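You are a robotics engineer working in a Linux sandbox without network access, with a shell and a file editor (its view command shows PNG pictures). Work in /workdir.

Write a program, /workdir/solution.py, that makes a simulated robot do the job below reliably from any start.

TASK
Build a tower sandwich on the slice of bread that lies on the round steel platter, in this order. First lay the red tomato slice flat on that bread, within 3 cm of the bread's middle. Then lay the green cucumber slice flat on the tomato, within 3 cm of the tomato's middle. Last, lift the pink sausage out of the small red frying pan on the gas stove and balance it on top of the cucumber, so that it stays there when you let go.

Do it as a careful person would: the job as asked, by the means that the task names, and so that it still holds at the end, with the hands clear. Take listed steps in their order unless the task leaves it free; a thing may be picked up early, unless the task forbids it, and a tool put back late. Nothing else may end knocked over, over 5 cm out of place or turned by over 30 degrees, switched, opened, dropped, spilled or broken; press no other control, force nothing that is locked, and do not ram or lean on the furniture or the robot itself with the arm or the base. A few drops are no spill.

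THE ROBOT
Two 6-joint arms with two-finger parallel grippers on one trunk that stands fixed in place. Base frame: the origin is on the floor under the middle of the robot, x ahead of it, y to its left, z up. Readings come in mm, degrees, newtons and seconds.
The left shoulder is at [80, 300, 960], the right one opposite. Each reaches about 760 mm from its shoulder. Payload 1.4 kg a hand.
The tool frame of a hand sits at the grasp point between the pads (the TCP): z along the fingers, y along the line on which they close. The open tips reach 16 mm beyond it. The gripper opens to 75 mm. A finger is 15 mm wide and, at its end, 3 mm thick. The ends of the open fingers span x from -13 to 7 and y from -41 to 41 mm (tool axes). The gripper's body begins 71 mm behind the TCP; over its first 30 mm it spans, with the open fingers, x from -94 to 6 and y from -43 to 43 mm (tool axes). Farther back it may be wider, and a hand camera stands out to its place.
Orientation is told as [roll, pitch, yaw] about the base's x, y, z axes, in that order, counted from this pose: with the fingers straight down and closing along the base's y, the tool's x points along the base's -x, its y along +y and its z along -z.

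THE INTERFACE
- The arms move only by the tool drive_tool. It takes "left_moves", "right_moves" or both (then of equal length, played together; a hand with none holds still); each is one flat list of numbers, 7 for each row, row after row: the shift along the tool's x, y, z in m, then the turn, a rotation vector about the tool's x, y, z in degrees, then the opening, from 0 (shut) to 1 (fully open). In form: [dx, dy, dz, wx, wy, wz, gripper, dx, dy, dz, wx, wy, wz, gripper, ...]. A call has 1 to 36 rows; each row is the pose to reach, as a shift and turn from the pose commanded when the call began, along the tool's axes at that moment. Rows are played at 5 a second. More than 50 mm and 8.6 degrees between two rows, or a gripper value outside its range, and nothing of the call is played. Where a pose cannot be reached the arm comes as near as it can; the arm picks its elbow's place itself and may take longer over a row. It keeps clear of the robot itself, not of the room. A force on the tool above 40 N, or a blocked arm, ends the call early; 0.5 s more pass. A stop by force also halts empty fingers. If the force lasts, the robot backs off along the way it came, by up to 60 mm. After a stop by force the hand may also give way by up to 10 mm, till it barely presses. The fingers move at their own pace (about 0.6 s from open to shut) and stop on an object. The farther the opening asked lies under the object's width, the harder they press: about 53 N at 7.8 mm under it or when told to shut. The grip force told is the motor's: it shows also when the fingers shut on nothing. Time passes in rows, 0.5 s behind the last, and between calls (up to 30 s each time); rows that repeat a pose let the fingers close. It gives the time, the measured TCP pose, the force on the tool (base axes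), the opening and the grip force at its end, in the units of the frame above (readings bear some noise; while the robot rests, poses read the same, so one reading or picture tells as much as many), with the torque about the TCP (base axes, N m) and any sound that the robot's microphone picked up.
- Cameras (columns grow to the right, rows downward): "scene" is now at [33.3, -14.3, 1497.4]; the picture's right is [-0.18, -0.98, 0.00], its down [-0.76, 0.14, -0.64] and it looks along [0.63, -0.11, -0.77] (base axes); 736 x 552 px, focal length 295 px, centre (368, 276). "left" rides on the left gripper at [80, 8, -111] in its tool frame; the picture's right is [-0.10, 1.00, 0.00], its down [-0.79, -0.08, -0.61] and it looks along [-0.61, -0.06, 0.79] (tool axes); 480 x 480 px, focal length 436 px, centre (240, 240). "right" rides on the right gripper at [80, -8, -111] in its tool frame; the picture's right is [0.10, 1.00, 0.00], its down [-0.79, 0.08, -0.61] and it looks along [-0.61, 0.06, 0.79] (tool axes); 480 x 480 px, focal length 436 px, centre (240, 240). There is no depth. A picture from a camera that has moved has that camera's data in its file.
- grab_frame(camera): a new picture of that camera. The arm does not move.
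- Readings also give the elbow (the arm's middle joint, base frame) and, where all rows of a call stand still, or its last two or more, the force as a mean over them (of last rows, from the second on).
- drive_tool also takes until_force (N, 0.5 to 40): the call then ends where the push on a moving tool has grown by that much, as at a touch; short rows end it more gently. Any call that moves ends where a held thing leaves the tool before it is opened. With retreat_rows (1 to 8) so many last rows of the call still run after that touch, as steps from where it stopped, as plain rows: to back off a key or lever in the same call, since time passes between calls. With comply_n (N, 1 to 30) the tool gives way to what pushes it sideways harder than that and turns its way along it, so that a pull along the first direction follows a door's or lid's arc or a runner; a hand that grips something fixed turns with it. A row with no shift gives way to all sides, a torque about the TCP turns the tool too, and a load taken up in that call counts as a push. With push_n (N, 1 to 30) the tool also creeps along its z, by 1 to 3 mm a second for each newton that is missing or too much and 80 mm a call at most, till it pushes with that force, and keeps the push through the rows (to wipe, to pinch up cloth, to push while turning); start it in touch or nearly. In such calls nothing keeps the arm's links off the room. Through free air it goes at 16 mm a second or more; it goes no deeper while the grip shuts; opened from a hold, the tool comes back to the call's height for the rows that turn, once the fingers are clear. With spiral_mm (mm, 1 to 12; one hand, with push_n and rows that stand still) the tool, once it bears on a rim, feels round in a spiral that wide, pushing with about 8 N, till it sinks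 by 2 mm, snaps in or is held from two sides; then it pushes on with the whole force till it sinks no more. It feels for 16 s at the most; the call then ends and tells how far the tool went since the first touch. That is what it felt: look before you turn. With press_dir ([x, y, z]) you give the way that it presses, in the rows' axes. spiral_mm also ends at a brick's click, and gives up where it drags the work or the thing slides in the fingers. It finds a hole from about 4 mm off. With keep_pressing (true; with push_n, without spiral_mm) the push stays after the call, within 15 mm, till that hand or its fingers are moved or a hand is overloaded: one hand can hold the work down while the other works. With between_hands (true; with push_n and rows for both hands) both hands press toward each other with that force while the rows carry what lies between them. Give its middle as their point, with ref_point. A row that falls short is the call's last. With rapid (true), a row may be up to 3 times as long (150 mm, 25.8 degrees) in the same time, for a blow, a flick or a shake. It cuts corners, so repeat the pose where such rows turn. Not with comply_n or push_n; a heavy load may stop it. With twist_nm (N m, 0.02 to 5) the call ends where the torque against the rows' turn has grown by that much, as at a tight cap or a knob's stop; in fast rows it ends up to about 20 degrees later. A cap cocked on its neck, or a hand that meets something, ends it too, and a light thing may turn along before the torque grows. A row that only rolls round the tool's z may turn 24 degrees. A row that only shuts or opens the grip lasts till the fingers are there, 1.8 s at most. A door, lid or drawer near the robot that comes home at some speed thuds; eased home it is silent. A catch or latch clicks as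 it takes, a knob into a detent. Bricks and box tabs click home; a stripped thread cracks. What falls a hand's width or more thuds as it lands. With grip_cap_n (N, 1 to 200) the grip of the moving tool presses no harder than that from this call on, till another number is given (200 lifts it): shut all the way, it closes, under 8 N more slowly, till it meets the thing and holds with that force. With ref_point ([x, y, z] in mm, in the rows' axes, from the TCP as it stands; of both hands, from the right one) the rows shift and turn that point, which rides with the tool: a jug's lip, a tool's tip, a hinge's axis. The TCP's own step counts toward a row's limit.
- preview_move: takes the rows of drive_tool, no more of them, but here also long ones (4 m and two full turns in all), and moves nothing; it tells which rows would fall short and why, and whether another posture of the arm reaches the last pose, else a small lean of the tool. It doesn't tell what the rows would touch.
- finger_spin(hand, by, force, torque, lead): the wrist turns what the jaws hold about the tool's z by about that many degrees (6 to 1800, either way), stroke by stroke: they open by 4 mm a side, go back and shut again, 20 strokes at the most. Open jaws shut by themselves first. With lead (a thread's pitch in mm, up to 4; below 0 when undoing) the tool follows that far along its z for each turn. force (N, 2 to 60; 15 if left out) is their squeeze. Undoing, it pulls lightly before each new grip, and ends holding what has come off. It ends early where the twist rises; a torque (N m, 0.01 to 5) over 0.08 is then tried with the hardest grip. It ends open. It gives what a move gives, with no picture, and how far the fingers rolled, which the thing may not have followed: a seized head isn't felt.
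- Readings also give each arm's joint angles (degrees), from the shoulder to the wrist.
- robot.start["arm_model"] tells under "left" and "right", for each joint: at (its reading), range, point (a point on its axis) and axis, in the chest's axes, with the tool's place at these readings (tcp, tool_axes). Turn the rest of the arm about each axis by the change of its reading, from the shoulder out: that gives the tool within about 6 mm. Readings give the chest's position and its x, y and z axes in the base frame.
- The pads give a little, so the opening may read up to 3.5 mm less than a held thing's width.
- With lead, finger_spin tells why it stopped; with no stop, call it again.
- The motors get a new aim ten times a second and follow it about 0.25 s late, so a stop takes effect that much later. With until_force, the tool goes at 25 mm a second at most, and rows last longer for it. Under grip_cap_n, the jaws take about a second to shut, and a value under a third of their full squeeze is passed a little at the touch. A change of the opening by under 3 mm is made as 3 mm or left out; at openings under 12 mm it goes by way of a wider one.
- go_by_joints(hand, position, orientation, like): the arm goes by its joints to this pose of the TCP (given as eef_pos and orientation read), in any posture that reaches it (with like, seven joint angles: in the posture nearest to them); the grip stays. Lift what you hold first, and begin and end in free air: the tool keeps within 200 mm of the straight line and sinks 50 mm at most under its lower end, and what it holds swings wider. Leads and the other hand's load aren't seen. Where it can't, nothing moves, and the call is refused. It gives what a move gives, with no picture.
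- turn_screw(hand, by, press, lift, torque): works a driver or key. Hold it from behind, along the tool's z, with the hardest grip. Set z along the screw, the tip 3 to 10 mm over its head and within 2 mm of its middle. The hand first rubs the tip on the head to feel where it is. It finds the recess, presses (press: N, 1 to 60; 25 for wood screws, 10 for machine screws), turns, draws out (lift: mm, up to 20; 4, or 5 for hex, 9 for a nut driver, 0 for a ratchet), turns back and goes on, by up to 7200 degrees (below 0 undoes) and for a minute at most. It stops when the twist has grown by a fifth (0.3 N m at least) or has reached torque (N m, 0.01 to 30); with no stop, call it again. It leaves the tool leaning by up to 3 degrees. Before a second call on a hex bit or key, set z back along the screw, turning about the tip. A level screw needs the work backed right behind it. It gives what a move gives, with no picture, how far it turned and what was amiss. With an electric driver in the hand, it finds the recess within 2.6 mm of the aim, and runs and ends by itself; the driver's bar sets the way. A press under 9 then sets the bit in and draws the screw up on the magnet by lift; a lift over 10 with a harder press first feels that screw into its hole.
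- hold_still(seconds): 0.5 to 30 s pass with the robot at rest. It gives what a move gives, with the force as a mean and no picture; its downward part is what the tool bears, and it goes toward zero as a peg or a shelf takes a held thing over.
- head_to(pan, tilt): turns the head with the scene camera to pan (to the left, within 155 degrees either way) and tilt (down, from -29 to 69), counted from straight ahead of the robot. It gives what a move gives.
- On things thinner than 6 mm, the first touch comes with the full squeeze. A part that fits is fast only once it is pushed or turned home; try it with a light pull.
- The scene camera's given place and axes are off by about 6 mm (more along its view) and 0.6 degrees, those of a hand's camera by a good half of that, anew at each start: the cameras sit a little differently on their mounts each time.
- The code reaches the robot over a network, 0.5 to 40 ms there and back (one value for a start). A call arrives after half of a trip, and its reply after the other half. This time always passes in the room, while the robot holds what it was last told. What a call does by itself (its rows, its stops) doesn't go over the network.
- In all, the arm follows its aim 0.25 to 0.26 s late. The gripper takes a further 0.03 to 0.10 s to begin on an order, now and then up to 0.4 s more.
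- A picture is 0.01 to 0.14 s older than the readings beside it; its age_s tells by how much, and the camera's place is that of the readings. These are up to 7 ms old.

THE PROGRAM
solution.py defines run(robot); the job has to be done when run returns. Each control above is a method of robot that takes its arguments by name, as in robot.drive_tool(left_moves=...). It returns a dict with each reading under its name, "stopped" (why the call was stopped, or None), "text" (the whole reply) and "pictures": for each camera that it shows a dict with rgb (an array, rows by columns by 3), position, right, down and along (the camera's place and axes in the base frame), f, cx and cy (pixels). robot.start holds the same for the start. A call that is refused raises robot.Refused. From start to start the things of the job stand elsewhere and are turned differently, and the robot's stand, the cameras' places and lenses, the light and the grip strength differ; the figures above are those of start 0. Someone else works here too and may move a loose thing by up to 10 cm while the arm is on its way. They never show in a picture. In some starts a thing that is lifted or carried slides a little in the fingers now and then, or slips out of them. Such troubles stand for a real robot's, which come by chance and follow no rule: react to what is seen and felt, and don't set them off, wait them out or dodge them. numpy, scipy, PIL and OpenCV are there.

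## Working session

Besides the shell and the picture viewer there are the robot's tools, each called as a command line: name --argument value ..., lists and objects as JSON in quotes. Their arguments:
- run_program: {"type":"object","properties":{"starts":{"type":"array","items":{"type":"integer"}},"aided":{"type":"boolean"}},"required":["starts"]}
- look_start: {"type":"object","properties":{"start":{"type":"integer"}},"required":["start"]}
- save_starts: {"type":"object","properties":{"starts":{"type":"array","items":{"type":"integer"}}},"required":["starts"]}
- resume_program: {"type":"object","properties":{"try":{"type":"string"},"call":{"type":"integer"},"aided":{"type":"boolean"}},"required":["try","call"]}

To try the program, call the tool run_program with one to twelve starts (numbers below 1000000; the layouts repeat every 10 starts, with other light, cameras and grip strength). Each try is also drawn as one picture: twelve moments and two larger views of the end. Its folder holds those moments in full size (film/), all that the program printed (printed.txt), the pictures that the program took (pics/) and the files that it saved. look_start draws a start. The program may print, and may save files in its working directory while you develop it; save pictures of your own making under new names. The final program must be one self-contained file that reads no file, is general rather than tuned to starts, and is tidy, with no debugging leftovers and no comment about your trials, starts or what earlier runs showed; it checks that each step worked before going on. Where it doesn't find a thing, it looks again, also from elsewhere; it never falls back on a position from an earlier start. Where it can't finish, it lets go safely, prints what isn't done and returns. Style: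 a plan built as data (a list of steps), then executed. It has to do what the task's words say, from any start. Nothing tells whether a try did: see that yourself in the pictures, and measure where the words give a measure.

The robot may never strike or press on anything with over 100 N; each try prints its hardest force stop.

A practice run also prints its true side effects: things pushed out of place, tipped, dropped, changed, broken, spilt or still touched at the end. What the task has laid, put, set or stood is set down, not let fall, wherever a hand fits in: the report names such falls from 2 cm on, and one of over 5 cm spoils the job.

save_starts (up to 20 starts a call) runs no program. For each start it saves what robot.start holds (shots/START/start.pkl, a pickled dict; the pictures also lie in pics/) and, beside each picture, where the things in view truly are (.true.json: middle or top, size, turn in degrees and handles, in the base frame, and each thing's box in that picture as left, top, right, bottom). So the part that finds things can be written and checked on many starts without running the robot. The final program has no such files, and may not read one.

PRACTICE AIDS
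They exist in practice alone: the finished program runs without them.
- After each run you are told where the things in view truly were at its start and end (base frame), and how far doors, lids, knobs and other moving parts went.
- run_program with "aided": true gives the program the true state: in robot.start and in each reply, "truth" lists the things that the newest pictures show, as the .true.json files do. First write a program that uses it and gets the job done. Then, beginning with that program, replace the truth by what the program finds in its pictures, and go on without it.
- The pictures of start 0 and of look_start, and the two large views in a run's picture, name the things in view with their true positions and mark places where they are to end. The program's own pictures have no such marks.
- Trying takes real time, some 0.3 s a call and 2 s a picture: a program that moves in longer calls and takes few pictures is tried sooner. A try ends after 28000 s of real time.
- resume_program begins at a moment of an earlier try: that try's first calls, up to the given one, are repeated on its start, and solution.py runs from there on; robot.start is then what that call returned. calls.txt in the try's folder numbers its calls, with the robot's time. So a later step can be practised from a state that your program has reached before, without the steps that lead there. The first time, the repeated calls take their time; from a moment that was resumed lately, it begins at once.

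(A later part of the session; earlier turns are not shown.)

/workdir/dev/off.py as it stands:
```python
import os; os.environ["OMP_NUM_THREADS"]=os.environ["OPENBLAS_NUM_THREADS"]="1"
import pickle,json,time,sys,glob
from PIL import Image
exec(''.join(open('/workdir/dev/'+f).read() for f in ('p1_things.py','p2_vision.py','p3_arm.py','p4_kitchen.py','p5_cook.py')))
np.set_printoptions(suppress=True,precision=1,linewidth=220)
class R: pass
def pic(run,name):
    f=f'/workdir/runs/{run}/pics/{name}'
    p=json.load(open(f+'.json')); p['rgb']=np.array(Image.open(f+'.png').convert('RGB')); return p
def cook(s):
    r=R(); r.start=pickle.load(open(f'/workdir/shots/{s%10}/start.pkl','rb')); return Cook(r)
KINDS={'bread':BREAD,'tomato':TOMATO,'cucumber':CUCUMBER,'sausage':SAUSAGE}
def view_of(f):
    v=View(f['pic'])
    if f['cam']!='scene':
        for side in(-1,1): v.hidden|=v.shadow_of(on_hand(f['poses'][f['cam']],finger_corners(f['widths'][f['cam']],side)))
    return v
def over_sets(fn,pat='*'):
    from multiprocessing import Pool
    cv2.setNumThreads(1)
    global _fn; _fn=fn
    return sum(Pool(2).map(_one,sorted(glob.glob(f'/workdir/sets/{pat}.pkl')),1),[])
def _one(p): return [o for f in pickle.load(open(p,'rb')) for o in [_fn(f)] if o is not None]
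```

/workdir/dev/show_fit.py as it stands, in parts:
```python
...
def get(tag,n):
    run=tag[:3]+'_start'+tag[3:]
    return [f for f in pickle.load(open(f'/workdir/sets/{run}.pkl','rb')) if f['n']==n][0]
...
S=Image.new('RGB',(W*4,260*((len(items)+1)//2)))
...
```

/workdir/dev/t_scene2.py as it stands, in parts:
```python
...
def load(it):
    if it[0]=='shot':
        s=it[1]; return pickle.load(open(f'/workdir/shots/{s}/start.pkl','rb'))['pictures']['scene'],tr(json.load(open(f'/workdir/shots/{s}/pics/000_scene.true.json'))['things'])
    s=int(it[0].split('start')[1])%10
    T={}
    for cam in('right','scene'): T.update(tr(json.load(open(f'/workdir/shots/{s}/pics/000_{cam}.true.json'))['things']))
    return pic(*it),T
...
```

View /workdir/view/a.png

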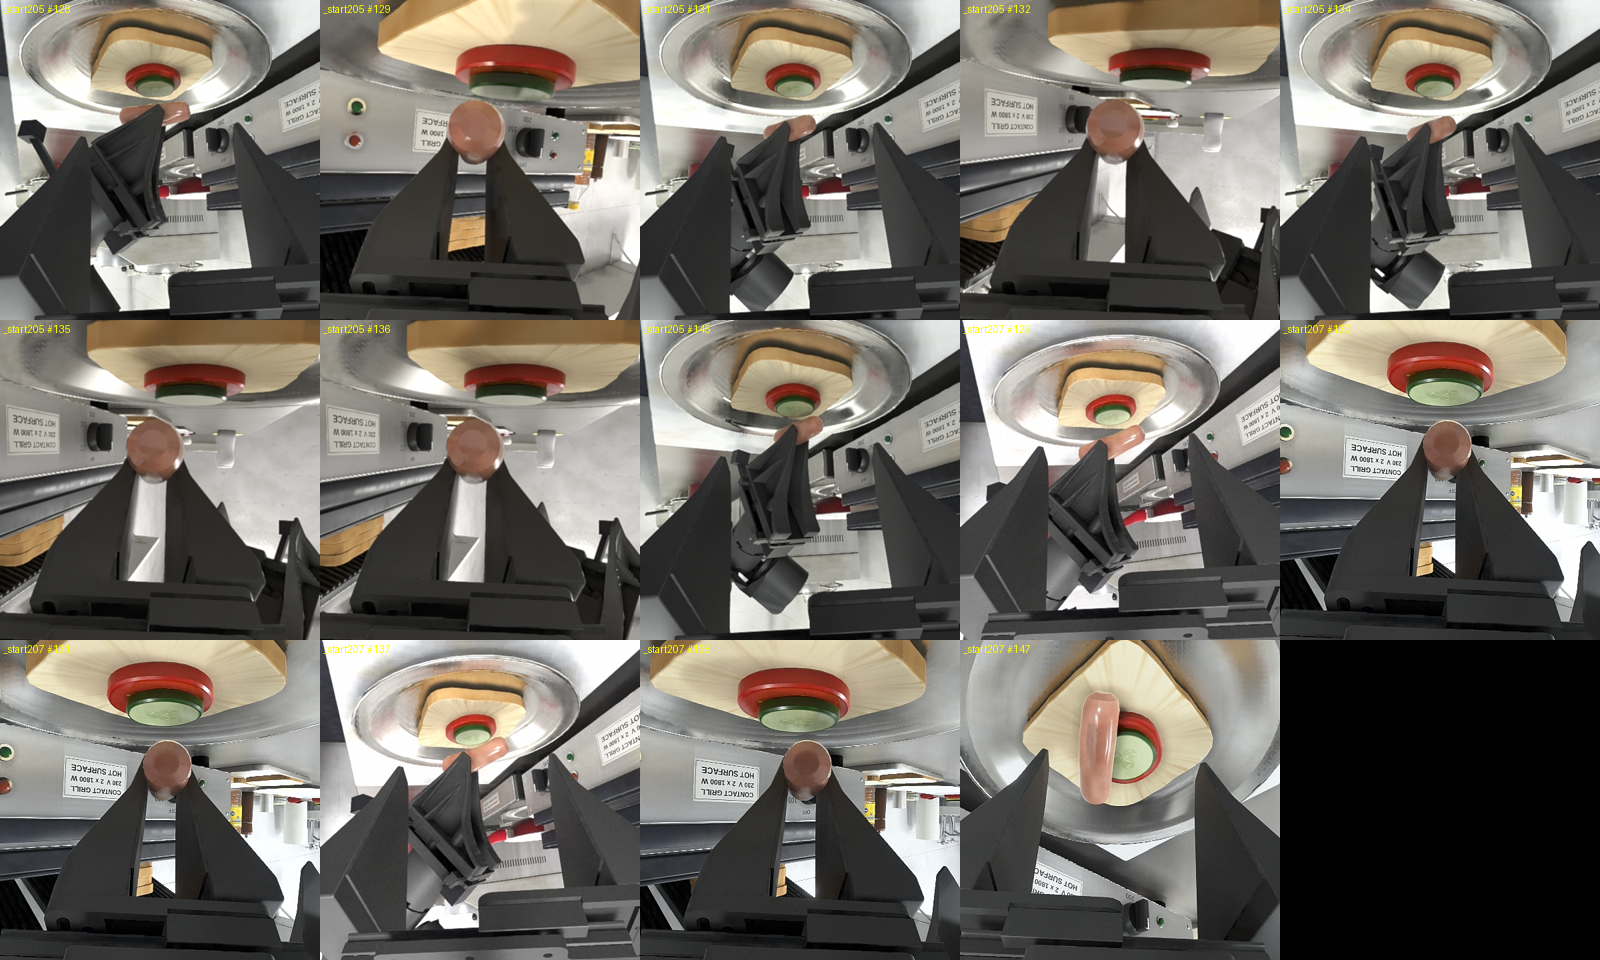

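```bash
cd /workdir/dev; cat > roll.py <<'E'
import sys,pickle,glob,numpy as np
from scipy.spatial.transform import Rotation
np.set_printoptions(suppress=True,precision=0,linewidth=200,floatmode='fixed')
for d in sorted(sum([glob.glob(f'/workdir/runs/{p}*/log.pkl') for p in sys.argv[1:]],[])):
    L=pickle.load(open(d,'rb')); T={}; S=[]
    for r in L:
        for t in r.get('truth') or []:
            if t['name'].split()[-1] in('sausage','cucumber','tomato'): T[t['name'].split()[-1][:3]]=t
        if 'right_eef_pos' in r and len(T)==3: S.append((r,dict(T)))
    k=0
    for i in range(1,len(S)-5):
        (a,Ta),(b,Tb)=S[i-1],S[i]; c=lambda T,k:np.array(T[k]['centre'])
        if a['right_width']<21 and a['right_gripper_force']>0.7 and b['right_width']>22.5 and np.linalg.norm((c(Ta,'sau')-c(Ta,'cuc'))[:2])<25:
            y,l,p=Rotation.from_euler('xyz',a['right_orientation'],degrees=True).as_euler('ZXY',degrees=True); B=Rotation.from_euler('z',y,degrees=True).as_matrix()
            rel=lambda T:(c(T,'sau')-c(T,'cuc'))@B
            C=np.array(Ta['sau'].get('corners',np.zeros((4,3)))); 
            print(d.split('/')[-2].replace('_start',':'),f'k{k} tilt{-p:.0f} lean{l:.0f} w{a["right_width"]:.0f}','held',rel(Ta),'>',*[rel(S[j][1]) for j in(i,i+1,i+2,i+4)],'roll',round(rel(S[i+4][1])[1]-rel(Ta)[1]),'cuc tilt',Ta['cuc'].get('tilt'),'tip',round(a['right_eef_pos'][2]-c(Ta,'sau')[2])); k+=1
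E
python3 roll.py 02 03 | sed 's/\.//g; s/  */ /g; s/\[ /[/g'; python3 show_fit.py cucumber 033205:129 033205:132 033205:135 033205:146 033205:128 033205:134
```

```text
020:0 k0 tilt56 lean9 w11 held [3 1 15] > [2 -3 14] [3 -4 13] [3 -5 13] [2 -6 13] roll -7 cuc tilt 1 tip 7
020:1 k0 tilt55 lean9 w12 held [2 1 17] > [1 1 14] [1 1 14] [1 1 14] [1 1 14] roll 0 cuc tilt 0 tip 2
020:3 k0 tilt30 lean8 w11 held [4 -2 20] > [7 -2 14] [7 -5 13] [7 -7 13] [7 -7 13] roll -5 cuc tilt 0 tip 13
020:6 k0 tilt50 lean9 w12 held [1 1 18] > [1 0 14] [1 0 14] [1 0 14] [1 0 14] roll -1 cuc tilt 0 tip 12
020:8 k0 tilt22 lean9 w9 held [3 1 23] > [1 -2 14] [2 -2 13] [1 -5 13] [2 -6 13] roll -7 cuc tilt 0 tip 22
020:9 k0 tilt31 lean7 w9 held [2 -4 18] > [9 -7 13] [8 -11 13] [6 -28 6] [-6 -75 -10] roll -72 cuc tilt 0 tip 14
021:0 k0 tilt58 lean8 w14 held [3 1 16] > [6 1 14] [6 1 14] [6 1 14] [6 1 14] roll 0 cuc tilt 0 tip 2
021:102 k0 tilt34 lean8 w16 held [1 1 20] > [2 1 14] [1 0 14] [1 0 14] [1 0 14] roll -1 cuc tilt 0 tip 12
021:107 k0 tilt46 lean8 w14 held [0 -3 18] > [2 -4 14] [2 -6 13] [2 -8 13] [2 -10 13] roll -7 cuc tilt 0 tip 20
021:3 k0 tilt31 lean8 w14 held [4 1 22] > [4 -2 14] [4 -3 14] [4 -5 13] [3 -6 13] roll -6 cuc tilt 0 tip 11
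021:4 k0 tilt61 lean1 w16 held [-14 0 19] > [-21 -1 11] [-23 -2 11] [-22 -5 11] [-22 -5 11] roll -5 cuc tilt 0 tip 16
021:4 k1 tilt29 lean0 w17 held [9 5 28] > [6 4 14] [6 4 14] [6 4 14] [6 4 14] roll 0 cuc tilt 26 tip 5
021:5 k0 tilt62 lean1 w16 held [21 -4 17] > [28 -6 10] [28 -8 9] [28 -9 9] [28 -9 9] roll -6 cuc tilt 0 tip 26
021:5 k1 tilt23 lean0 w15 held [0 -3 17] > [2 -1 13] [2 -1 13] [2 -1 13] [2 -1 13] roll 2 cuc tilt 1 tip 10
021:5 k2 tilt17 lean1 w9 held [-11 13 7] > [-11 20 8] [-11 21 8] [-11 21 8] [-11 21 8] roll 8 cuc tilt 46 tip 17
021:8 k0 tilt22 lean9 w13 held [4 2 24] > [4 0 14] [4 -2 14] [4 -6 13] [4 -6 13] roll -7 cuc tilt 0 tip 17
021:9 k0 tilt30 lean8 w14 held [2 1 19] > [9 -2 13] [10 -3 13] [10 -4 13] [9 -6 13] roll -7 cuc tilt 0 tip 14
022:110 k0 tilt55 lean8 w16 held [1 3 16] > [3 2 13] [2 1 13] [2 1 13] [2 1 13] roll -2 cuc tilt 0 tip 4
022:111 k0 tilt55 lean8 w15 held [-3 -16 15] > [-3 -19 13] [-3 -24 11] [-7 -82 -11] [-7 -82 -11] roll -65 cuc tilt 0 tip 2
022:111 k1 tilt6 lean9 w7 held [5 -2 32] > [22 -2 11] [22 -4 10] [22 -4 10] [22 -4 10] roll -2 cuc tilt 0 tip 25
022:112 k0 tilt30 lean8 w17 held [-0 3 22] > [-0 1 14] [-1 1 14] [-1 1 14] [-1 1 14] roll -2 cuc tilt 0 tip 12
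022:113 k0 tilt34 lean8 w17 held [-1 4 20] > [-6 3 14] [-6 3 14] [-6 3 14] [-6 3 14] roll -1 cuc tilt 0 tip 13
022:115 k0 tilt60 lean8 w17 held [-6 -3 19] > [-5 -4 13] [-5 -5 13] [-5 -7 13] [-5 -7 13] roll -4 cuc tilt 0 tip 25
022:116 k0 tilt49 lean8 w9 held [-2 2 19] > [4 0 14] [4 0 14] [4 0 14] [4 0 14] roll -2 cuc tilt 0 tip 14
022:117 k0 tilt46 lean8 w15 held [-4 2 21] > [1 2 14] [1 2 14] [1 2 14] [1 2 14] roll 0 cuc tilt 0 tip 19
022:118 k0 tilt27 lean-0 w14 held [1 1 24] > [-0 -1 14] [-0 -3 14] [1 -6 13] [-0 -6 13] roll -7 cuc tilt 0 tip 20
022:119 k0 tilt34 lean9 w14 held [-0 3 20] > [-2 3 14] [-2 3 14] [-2 3 14] [-2 3 14] roll 1 cuc tilt 1 tip 13
023:114 k0 tilt59 lean8 w14 held [-4 2 18] > [2 2 14] [2 2 14] [2 2 14] [2 2 14] roll 1 cuc tilt 0 tip 21
023:115 k0 tilt20 lean0 w16 held [1 1 23] > [-1 0 13] [-2 -2 13] [-2 -4 12] [-2 -4 12] roll -5 cuc tilt 1 tip 11
023:118 k0 tilt27 lean-0 w15 held [-2 1 22] > [1 1 14] [1 -1 14] [1 -1 14] [1 -1 14] roll -2 cuc tilt 0 tip 17
024:111 k0 tilt58 lean8 w14 held [-1 4 19] > [-1 2 14] [-1 -0 14] [-1 -0 13] [-1 -2 13] roll -6 cuc tilt 0 tip 0
024:119 k0 tilt34 lean8 w15 held [-0 6 21] > [-2 5 14] [-2 5 14] [-2 5 14] [-2 5 14] roll -1 cuc tilt 0 tip 14
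026:114 k0 tilt61 lean8 w15 held [-4 2 18] > [-1 2 14] [-1 1 14] [-1 1 14] [-1 1 14] roll -2 cuc tilt 0 tip 15
026:115 k0 tilt62 lean1 w15 held [0 0 16] > [1 -1 14] [0 -3 14] [0 -3 14] [0 -3 14] roll -3 cuc tilt 0 tip 29
026:118 k0 tilt22 lean8 w16 held [-1 3 23] > [-1 3 14] [-1 1 13] [-1 0 13] [-1 0 13] roll -3 cuc tilt 0 tip 17
026:120 k0 tilt58 lean8 w14 held [-1 6 18] > [-1 3 14] [-1 1 13] [-1 -1 13] [-1 -1 13] roll -6 cuc tilt 0 tip 1
026:122 k0 tilt30 lean8 w16 held [1 4 21] > [6 3 13] [6 2 13] [6 0 13] [6 0 13] roll -3 cuc tilt 0 tip 12
026:127 k0 tilt49 lean8 w14 held [-4 4 23] > [-3 6 14] [-3 6 14] [-3 6 14] [-3 6 14] roll 1 cuc tilt 0 tip 16
032:205 k0 tilt62 lean8 w14 held [-4 1 18] > [-4 0 14] [-4 0 14] [-4 0 14] [-4 0 14] roll -1 cuc tilt 0 tip 28
033:205 k0 tilt20 lean-0 w18 held [1 1 23] > [5 2 12] [5 2 12] [5 2 12] [5 2 12] roll 1 cuc tilt 0 tip 7
033:206 k0 tilt49 lean8 w14 held [-2 5 22] > [-2 5 14] [-2 5 14] [-2 5 14] [-2 5 14] roll 0 cuc tilt 0 tip 14
033:207 k0 tilt51 lean1 w14 held [-6 1 18] > [-7 -2 14] [-7 -4 13] [-9 -16 11] [-9 -18 10] roll -18 cuc tilt 0 tip 16
033:207 k1 tilt8 lean9 w21 held [-8 -11 12] > [-8 -12 11] [-8 -12 11] [-8 -12 11] [-8 -12 11] roll -1 cuc tilt 7 tip 7
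033:207 k2 tilt-0 lean8 w15 held [-3 3 22] > [-4 4 12] [-4 4 12] [-4 4 12] [-4 4 12] roll 1 cuc tilt 2 tip 13
033205 129 []
033205 132 [(84, np.float64(0.38))]
033205 135 []
033205 146 []
033205 128 [(19, np.float64(0.56))]
033205 134 [(26, np.float64(0.51))]
```

View /workdir/view/a.png

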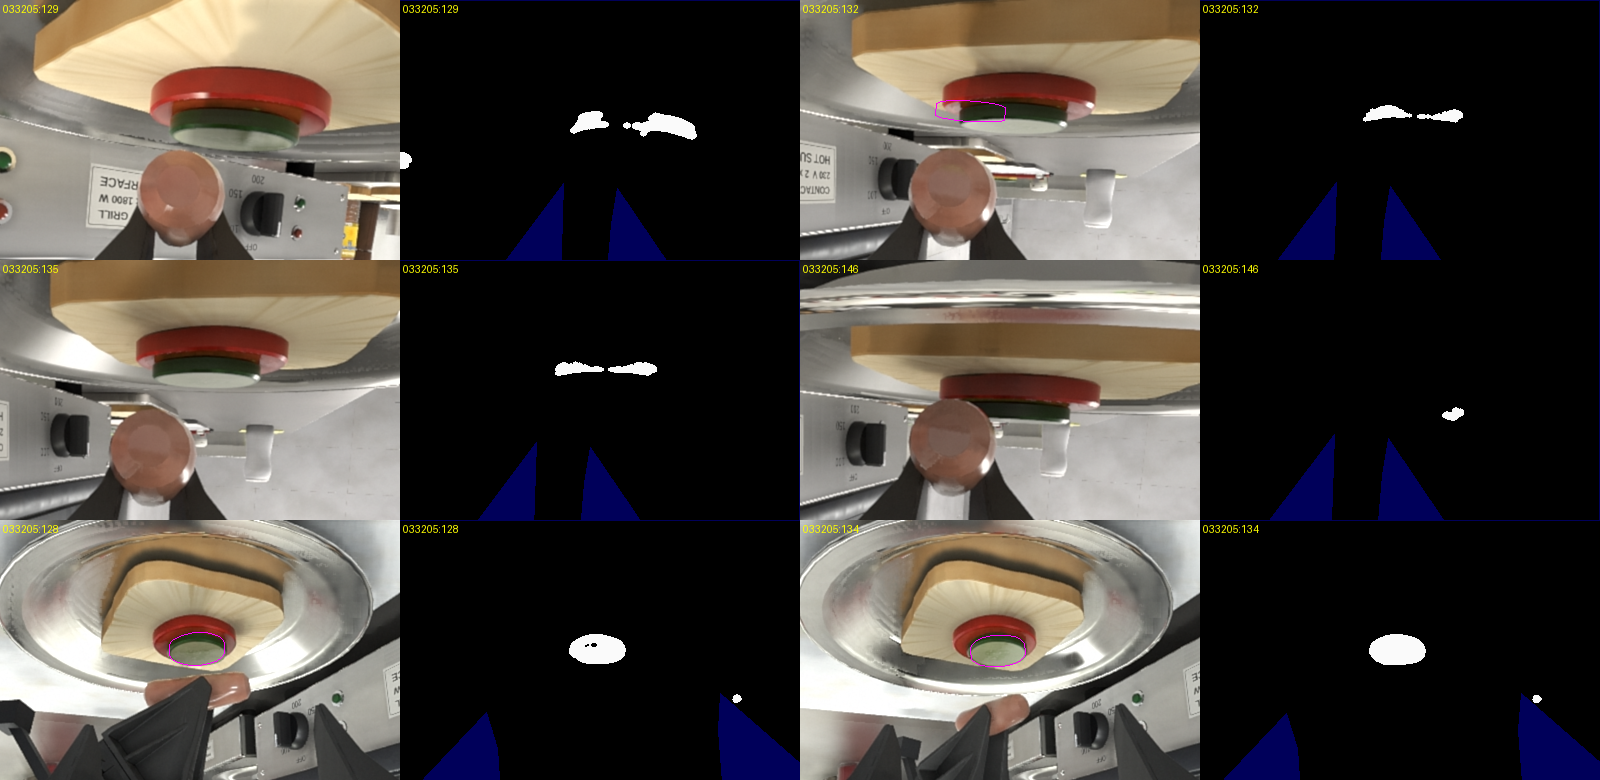

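```bash
cd /workdir/dev; ls; wc -l p*.py; cat build.sh; cat p1_things.py
```

```text
a1.py
a2.py
above.py
base.py
build.sh
cal.py
cal2.py
cal3.py
col.py
creep.py
data.py
dent.py
desc.py
e1.py
e2.py
e3.py
e4.py
e5.py
e6.py
ev.py
grips.py
grips2.py
harness.py
k1.py
k2.py
lag.py
m1.py
m2.py
m3.py
m4.py
m5.py
mk5.sh
mkset.py
moved.py
off.py
old1
old2
p1_things.py
p2_bak.txt
p2_new.txt
p2_vision.py
p3_arm.py
p4_kitchen.py
p5_cook.py
pics.py
rel.py
rep.py
res.py
roll.py
sheet.py
show.py
show_fit.py
side.py
slip.py
slip2.py
t_bread.py
t_bread2.py
t_bread3.py
t_cuc.py
t_depth.py
t_depth2.py
t_far.py
t_fit.py
t_gauge.py
t_move.py
t_plan.py
t_rim.py
t_scene.py
t_scene2.py
t_size.py
tr.py
v1.py
v2.py
  133 p1_things.py
  251 p2_vision.py
  204 p3_arm.py
  166 p4_kitchen.py
  501 p5_cook.py
   17 pics.py
 1272 total
#!/bin/sh
cd /workdir/dev
cat p1_things.py p2_vision.py p3_arm.py p4_kitchen.py p5_cook.py > ../solution.py
[ "$1" = final ] || cat harness.py >> ../solution.py
python3 -c "import ast;ast.parse(open('../solution.py').read())"; wc -l ../solution.py
"""Builds a tower sandwich: tomato on the bread, cucumber on the tomato, sausage on the cucumber.

The head camera tells roughly where things are, the hand camera guides the last centimetres, and
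heights are found by touch. Lengths are in mm, angles in degrees, places in the base frame.
A hand pose is the array [x, y, z, yaw, tilt, lean]: with the last three at zero the fingers point
down; tilt swings them ahead, lean lifts one finger above the other.
"""
from contextlib import suppress
from dataclasses import dataclass, replace

import cv2
import numpy as np
from scipy.optimize import least_squares
from scipy.spatial.transform import Rotation

UP = np.array([0.0, 0.0, 1.0])


# ---------------------------------------------------------------- the things and the plan

@dataclass(frozen=True)
class Kind:
    """A thing's colour and shape: a flat core of half sides `core`, grown by `radius`.

    The fingers hold it, without harm, at the opening `pinched`. A `pale` thing is told from its
    dimmer mirror image in the steel by its brightness.
    """
    name: str
    hue: tuple
    saturation: float
    radius: float
    height: float
    core: tuple = (0.0, 0.0)
    pinched: float = 0.0
    rolls: bool = False
    pale: bool = False

    @property
    def width(self):
        return 2 * (self.radius + self.core[1])

    @property
    def half_length(self):
        return self.radius + self.core[0]

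    def surface(self):
        """Points on the thing's outside, about its middle."""
        rings = [(1.0, -1.0), (1.0, 1.0)]
        if self.rolls:
            rings = [(np.cos(a), np.sin(a)) for a in np.linspace(-1.5, 1.5, 11)]
        around = heading(np.arange(4, 360, 8))
        return np.vstack([around * self.radius * spread + np.sign(around) * [*self.core, 0]
                          + UP * rise * self.height / 2 for spread, rise in rings])


BREAD = Kind("bread", (31, 66), 0.08, 24.0, 2.0, core=(31.0, 31.0), pale=True)
TOMATO = Kind("tomato slice", (0, 13), 0.27, 27.8, 8.0, pinched=50.8)
CUCUMBER = Kind("cucumber slice", (58, 150), 0.11, 20.0, 6.0, pinched=39.9)
SAUSAGE = Kind("sausage", (10.5, 25), 0.2, 9.5, 19.0, core=(30.5, 0.0), pinched=15.8, rolls=True)
JUG = Kind("jug", (-15, 4), 0.25, 32.0, 85.0)
FOOD = (BREAD, TOMATO, CUCUMBER, SAUSAGE)


@dataclass(frozen=True)
class Step:
    """Lay `thing` on `base`, with its middle at most `tolerance` from the middle of the base.

    It is let go `gap` above its base, so that the fingers do not press on the layers beneath.
    """
    thing: Kind
    base: Kind
    tolerance: float
    gap: float


PLAN = [
    Step(TOMATO, BREAD, tolerance=22.0, gap=7.5),
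    Step(CUCUMBER, TOMATO, tolerance=16.0, gap=6.0),
    Step(SAUSAGE, CUCUMBER, tolerance=15.0, gap=5.5),
]

# Nominal sizes of the kitchenware; they give first guesses and room to keep, no more.
WORKTOP = 800.0
BOARD_TOP, BREAD_TOP = WORKTOP + 14, WORKTOP + 30
PLATTER_RIM, PLATTER_RADIUS = WORKTOP + 37, 112.0
STOVE_TOP, GRILL_TOP, BACK_ROW_TOP = WORKTOP + 70, WORKTOP + 150, WORKTOP + 330
PAN_FLOOR, PAN_RIM, PAN_RADIUS = WORKTOP + 93, WORKTOP + 130, 95.0
HANDLE_HEIGHT, HANDLE_END = WORKTOP + 137, 245.0
JUG_TOP, JUG_RADIUS = WORKTOP + 200, 60.0

HOVER_GAP, LOOKING_GAP, RETURN_GAP = 34.0, 15.0, 4.0
STEEPEST_HOVER_VIEW = 42.0
DISTANT_VIEW_DOUBT = 28.0
MOST_TRIES = 12


class Trouble(Exception):
    """A part of a step did not work; the step may be tried again."""


def lying_on(kind):
    """The kinds that the plan lays over this one."""
    return [step.thing for index, step in enumerate(PLAN) if kind in [earlier.base for earlier in PLAN[:index + 1]]]


def stack_height(kind):
    """Height of the top of this kind in the finished sandwich."""
    return BREAD_TOP + sum(layer.height for layer in FOOD[1:FOOD.index(kind) + 1])


def heading(yaw):
    """Level unit vector(s) of the given yaw."""
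    angle = np.radians(yaw)
    return np.stack([np.cos(angle), np.sin(angle), np.zeros_like(angle)], axis=-1)


def bearing(vector):
    return np.degrees(np.arctan2(vector[..., 1], vector[..., 0]))


def wrap(angle, period=360):
    return (angle + period / 2) % period - period / 2


def apart(a, b):
    """Level distance of two places."""
    return float(np.hypot(a[0] - b[0], a[1] - b[1]))


def grid(*axes):
    """Every combination of the given values, as one flat array for each axis."""
    return [values.ravel() for values in np.meshgrid(*axes)]
```

```bash
cd /workdir/dev; cat p2_vision.py
```

```text
# ---------------------------------------------------------------- seeing

SLANT, FRINGE = 3.0, 0.4
PALE_LEVELS = (0.45, 0.65, 0.8, 0.93)


@dataclass
class Sighting:
    """Where a thing was seen.

    `match` is the share of its outline that fits, `merit` also counts the colour inside and round
    it, and `spread` is the covariance of its middle as the camera sees it.
    """
    kind: Kind
    middle: np.ndarray
    yaw: float = 0.0
    match: float = 1.0
    spread: np.ndarray = None
    merit: float = 1.0

    @property
    def top(self):
        return self.middle[2] + self.kind.height / 2

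    @property
    def foot(self):
        return self.middle[2] - self.kind.height / 2


def blobs_of(mask, area, zone):
    """The mask's patches of roughly this area; those that lie in `zone` are also offered as one."""
    count, labels, stats, _ = cv2.connectedComponentsWithStats(mask)
    blobs = [labels == k for k in range(1, count) if 0.04 < stats[k, cv2.CC_STAT_AREA] / area < 12]
    parts = [blob for blob in blobs if (blob & zone).sum() > 0.5 * blob.sum()]
    return blobs + [np.any(parts, axis=0)] * (len(parts) > 1)


class View:
    """A white-balanced picture with its camera. `hidden` marks pixels that may hide a thing."""
    DIRECTIONS = heading(np.arange(0, 360, 10))[:, :2].T

    def __init__(self, picture):
        self.origin = np.array(picture["position"], float)
        self.axes = np.array([picture["right"], picture["down"], picture["along"]], float)
        self.focal = picture["f"]
        self.centre = np.array([picture["cx"], picture["cy"]]) - 0.5
        rgb = cv2.GaussianBlur(picture["rgb"].astype(np.float32), (0, 0), 0.7)
        self.grey = rgb.mean(axis=2)
        self.washed_out = rgb.min(axis=2) > 232
        hsv = cv2.cvtColor(rgb / self.colour_cast(rgb) / 255, cv2.COLOR_RGB2HSV)
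        self.hue, self.saturation, self.value = wrap(hsv[..., 0]), hsv[..., 1], hsv[..., 2]
        self.hidden = np.ones(self.grey.shape, np.uint8)
        self.hidden[1:-1, 1:-1] = 0

    @staticmethod
    def colour_cast(rgb):
        """The colour that the many grey surfaces have in this picture."""
        pixels = rgb[::3, ::3].reshape(-1, 3)
        pixels = pixels[(pixels.min(axis=1) > 45) & (pixels.max(axis=1) < 245)]
        tints = pixels / pixels.mean(axis=1, keepdims=True)
        cast = np.ones(3, np.float32)
        for tolerance in (0.13, 0.08, 0.05):
            near = np.abs(tints - cast).max(axis=1) < tolerance
            if near.sum() > 50:
                cast = np.median(tints[near], axis=0)
        return cast

    def project(self, points):
        local = (points - self.origin) @ self.axes.T
        return self.centre + self.focal * local[..., :2] / np.maximum(local[..., 2:], 1.0)

    def ray(self, pixel):
        return np.append((pixel - self.centre) / self.focal, 1.0) @ self.axes

    def at_height(self, seen, height):
        """The sighting, slid along its line of sight to this height."""
        ray = seen.middle - self.origin
        return replace(seen, middle=self.origin + ray * (height - self.origin[2]) / ray[2])

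    def scale_at(self, place):
        """Pixels per mm at this place."""
        return self.focal / np.linalg.norm(place - self.origin)

    def sample(self, image, points):
        u, v = np.moveaxis(np.rint(self.project(points)).astype(int), -1, 0)
        return image[np.clip(v, 0, image.shape[0] - 1), np.clip(u, 0, image.shape[1] - 1)]

    def shadow_of(self, points):
        """Mask of the pixels that the convex hull of these points covers."""
        mask = np.zeros_like(self.hidden)
        corners = np.clip(np.rint(self.project(points)), -5000, 5000).astype(np.int32)
        return cv2.fillConvexPoly(mask, cv2.convexHull(corners), 1)

    def coloured(self, kind, scale, dimmest=0.0):
        """Mask of the kind's colour, rid of fringes; `scale` is in pixels per mm."""
        mask = ((self.hue > kind.hue[0]) & (self.hue < kind.hue[1]) & ~self.washed_out
                & (self.saturation * np.minimum(2 * self.value, 1) > kind.saturation))
        fringe = np.clip(1.2 * scale, 1, 3)
        if kind.pale:
            mask = (mask | (self.grey > 225) & (dimmest > 0.5)) & (self.value > dimmest)
            fringe = 6 * scale
        brush = cv2.getStructuringElement(cv2.MORPH_ELLIPSE, (2 * int(fringe) + 1,) * 2)
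        return cv2.morphologyEx(mask.astype(np.uint8), cv2.MORPH_OPEN, brush)

    def shows_traces_of(self, expected):
        """Whether some of the colour of a mostly hidden thing shows where it should lie."""
        zone = self.shadow_of(expected.middle + 1.3 * expected.kind.surface()) > 0
        return (self.coloured(expected.kind, self.scale_at(expected.middle)) & zone).sum() > 0.02 * zone.sum()

    def find(self, kind, guess, slack, within, cover=(), least=0.5):
        """Things of this kind at most `within` from `guess`, the best match first.

        `slack` tells how sure the guess is, sideways and in height. Kinds in `cover` may hide
        a part of the thing. At least the share `least` of its outline has to match.
        """
        scale = self.scale_at(guess)
        masks = [self.coloured(kind, scale, level) for level in (PALE_LEVELS if kind.pale else [0])]
        hidden = self.hidden.copy()
        for other in cover:
            hidden |= self.coloured(other, scale) & (1 - masks[0])
        hidden = cv2.dilate(hidden, np.ones((2 * int(1.5 * scale) + 3,) * 2, np.uint8))
        area = kind.width * kind.half_length * scale ** 2
        zone = self.shadow_of(guess + kind.surface() * 1.5) > 0
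        coloured = np.any(masks, axis=0)
        found = [self.fit(kind, blob, coloured, hidden, guess, slack)
                 for mask in masks for blob in blobs_of(mask, area, zone)]
        found = [seen for seen in found
                 if seen and seen.match >= least and apart(seen.middle, guess) <= within]
        return sorted(found, key=lambda seen: -seen.merit)

    def fit(self, kind, blob, coloured, hidden, guess, slack):
        """Places the kind's shape so that it reaches as far as the blob in every direction.

        Besides place and yaw, a small slant of the thing and a fringe round the blob are fitted.
        """
        pixels = np.argwhere(blob)[:, ::-1]
        extent = pixels @ self.DIRECTIONS
        outermost = pixels[extent.argmax(axis=0)]
        visible = hidden[outermost[:, 1], outermost[:, 0]] == 0
        if visible.mean() < 0.3:
            return None
        reach = extent.max(axis=0)[visible] + 0.3
        size = np.ptp(extent, axis=0).max()
        noise = 0.45 + 0.008 * size
        surface = kind.surface()
        expected = np.array([*guess, 0, 0, 0, 0])
        leeway = np.array([slack[0] / 3, slack[0] / 3, slack[1] / 3, np.inf, SLANT, SLANT, FRINGE])

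        def turn(state):
            return Rotation.from_euler("zxy", state[3:6], degrees=True)

        def shape(state, growth=1.0):
            return state[:3] + turn(state).apply(surface * growth)

        def misfit(state):
            outline = (self.project(shape(state)) @ self.DIRECTIONS[:, visible]).max(axis=0)
            return (outline + state[6] - reach) / noise

        def residuals(state):
            gaps = misfit(state)
            return np.append(np.sign(gaps) * np.sqrt(np.log1p(gaps ** 2)), (state - expected) / leeway)

        ray = self.ray((pixels.min(axis=0) + pixels.max(axis=0)) / 2)
        depths = [2 * kind.half_length * self.focal / size, (guess - self.origin) @ self.axes[2]]
        if ray[2] * (guess[2] - self.origin[2]) > 0:
            depths.append((guess[2] - self.origin[2]) / ray[2])
        yaws = np.arange(0, 180, 15) if kind.core[0] else [0]
        starts = [np.array([*self.origin + depth * ray, yaw, 0, 0, 0]) for depth in depths for yaw in yaws]
        start = min(starts, key=lambda state: np.sum(residuals(state) ** 2))
        state = start + least_squares(lambda change: residuals(start + change), 0 * start, max_nfev=40).x
        inside = self.shadow_of(shape(state)) > hidden
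        around = (self.shadow_of(shape(state, 1.3)) > hidden) & ~inside
        if not (inside.any() and around.any()) or (blob | self.washed_out)[inside].mean() < 0.35:
            return None
        match = np.sum(np.abs(misfit(state)) < 2.2) / max(visible.sum(), 0.65 * len(visible))
        merit = match * (coloured[inside].mean() - coloured[around].mean())
        doubt = (0.03 + 4 / size) * (state[:3] - self.origin)
        spread = np.outer(doubt, doubt) + np.eye(3) * (0.025 * kind.half_length / max(match, 0.1) ** 2) ** 2
        return Sighting(kind, state[:3], state[3], match, spread, merit)

    def find_held(self, expected, within):
        """Finds a thing in the hand, whose distance and yaw are known; dark fingers may hide parts of it.

        Its shape, dipped by several angles, is slid across the picture by up to `within`.
        """
        kind, scale = expected.kind, self.scale_at(expected.middle)
        evidence = np.where(self.coloured(kind, scale), 1.0, -1.0 * (self.value > 0.36) * ~self.washed_out)
        centre, reach = self.project(expected.middle), int(within * scale)
        best_score, shift = 0.2, None
        for dip in range(-8, 17, 4):
            turn = Rotation.from_euler("yz", [dip, expected.yaw], degrees=True)
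            shape = self.shadow_of(expected.middle + turn.apply(kind.surface()))
            if not shape.any():
                continue
            zone = cv2.dilate(shape, np.ones((2 * int(3 * scale) + 1,) * 2, np.uint8))
            left, top, width, height = cv2.boundingRect(zone)
            pattern = (1.5 * shape - 0.5 * zone)[top:top + height, left:left + width]
            window = np.pad(evidence, reach)[top:top + height + 2 * reach, left:left + width + 2 * reach]
            scores = cv2.matchTemplate(np.float32(window), np.float32(pattern), cv2.TM_CCORR) / np.abs(pattern).sum()
            _, score, _, corner = cv2.minMaxLoc(cv2.GaussianBlur(scores, (0, 0), scale))
            if score > best_score:
                best_score, shift = score, np.array(corner) - reach
        if shift is None:
            return None
        ray = self.ray(centre + shift)
        middle = self.origin + ray / np.linalg.norm(ray) * self.focal / scale
        return replace(expected, middle=middle, match=best_score, spread=np.eye(3) * 1.5 ** 2)

    def find_rim(self, near, height, radius, within):
        """Middle and contrast of the level circle with the clearest edge all the way round."""
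        steps = np.arange(-within, within + 1, 4.0)
        middles = np.array([[near[0] + x, near[1] + y, height] for x in steps for y in steps
                            if np.hypot(x, y) <= within])
        around = heading(np.arange(0, 360, 6))
        rings = np.array([self.sample(self.grey, middles[:, None] + (radius + offset) * around)
                          for offset in (-5, -2.5, 0, 2.5, 5)])
        contrast = np.quantile(np.ptp(rings, axis=0) / rings.max(axis=0).clip(20), 0.2, axis=1)
        return middles[contrast.argmax()], contrast.max()

    def find_handle(self, pan):
        """Yaw of the red handle that leaves this pan, and the share of it that is red."""
        yaws = np.arange(0, 360, 1.0)
        along = np.linspace(PAN_RADIUS + 30, HANDLE_END - 10, 14)[:, None]
        points = [pan[0], pan[1], HANDLE_HEIGHT] + along * heading(yaws)[:, None]
        red = (self.hue > -20) & (self.hue < 5) & (self.saturation > 0.45)
        share = self.sample(red, points).mean(axis=1)
        best = share >= 0.9 * share.max()
        return bearing(heading(yaws[best]).mean(axis=0)), share.max()


class Gauge:
    """Joins what the cameras tell of the hand position at which the load rests on its base.

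    Each reading compares the two things within one picture, so that the errors of that camera's
    own place drop out. A camera's newest reading replaces its last.
    """

    def __init__(self, guess):
        self.readings = {"guess": (guess, np.diag([40.0, 40.0, 8.0]) ** 2)}

    def note(self, camera, hand, held, base):
        way = base.middle - held.middle + UP * (base.kind.height + held.kind.height) / 2
        spread = held.spread + base.spread + np.eye(3) * (0.05 * (held.middle[2] - base.middle[2])) ** 2
        self.readings[camera] = hand[:3] + way, spread

    def position(self):
        places, spreads = map(np.array, zip(*self.readings.values()))
        weights = np.linalg.inv(spreads)
        return np.linalg.solve(weights.sum(axis=0), np.einsum("nij,nj->i", weights, places))
```

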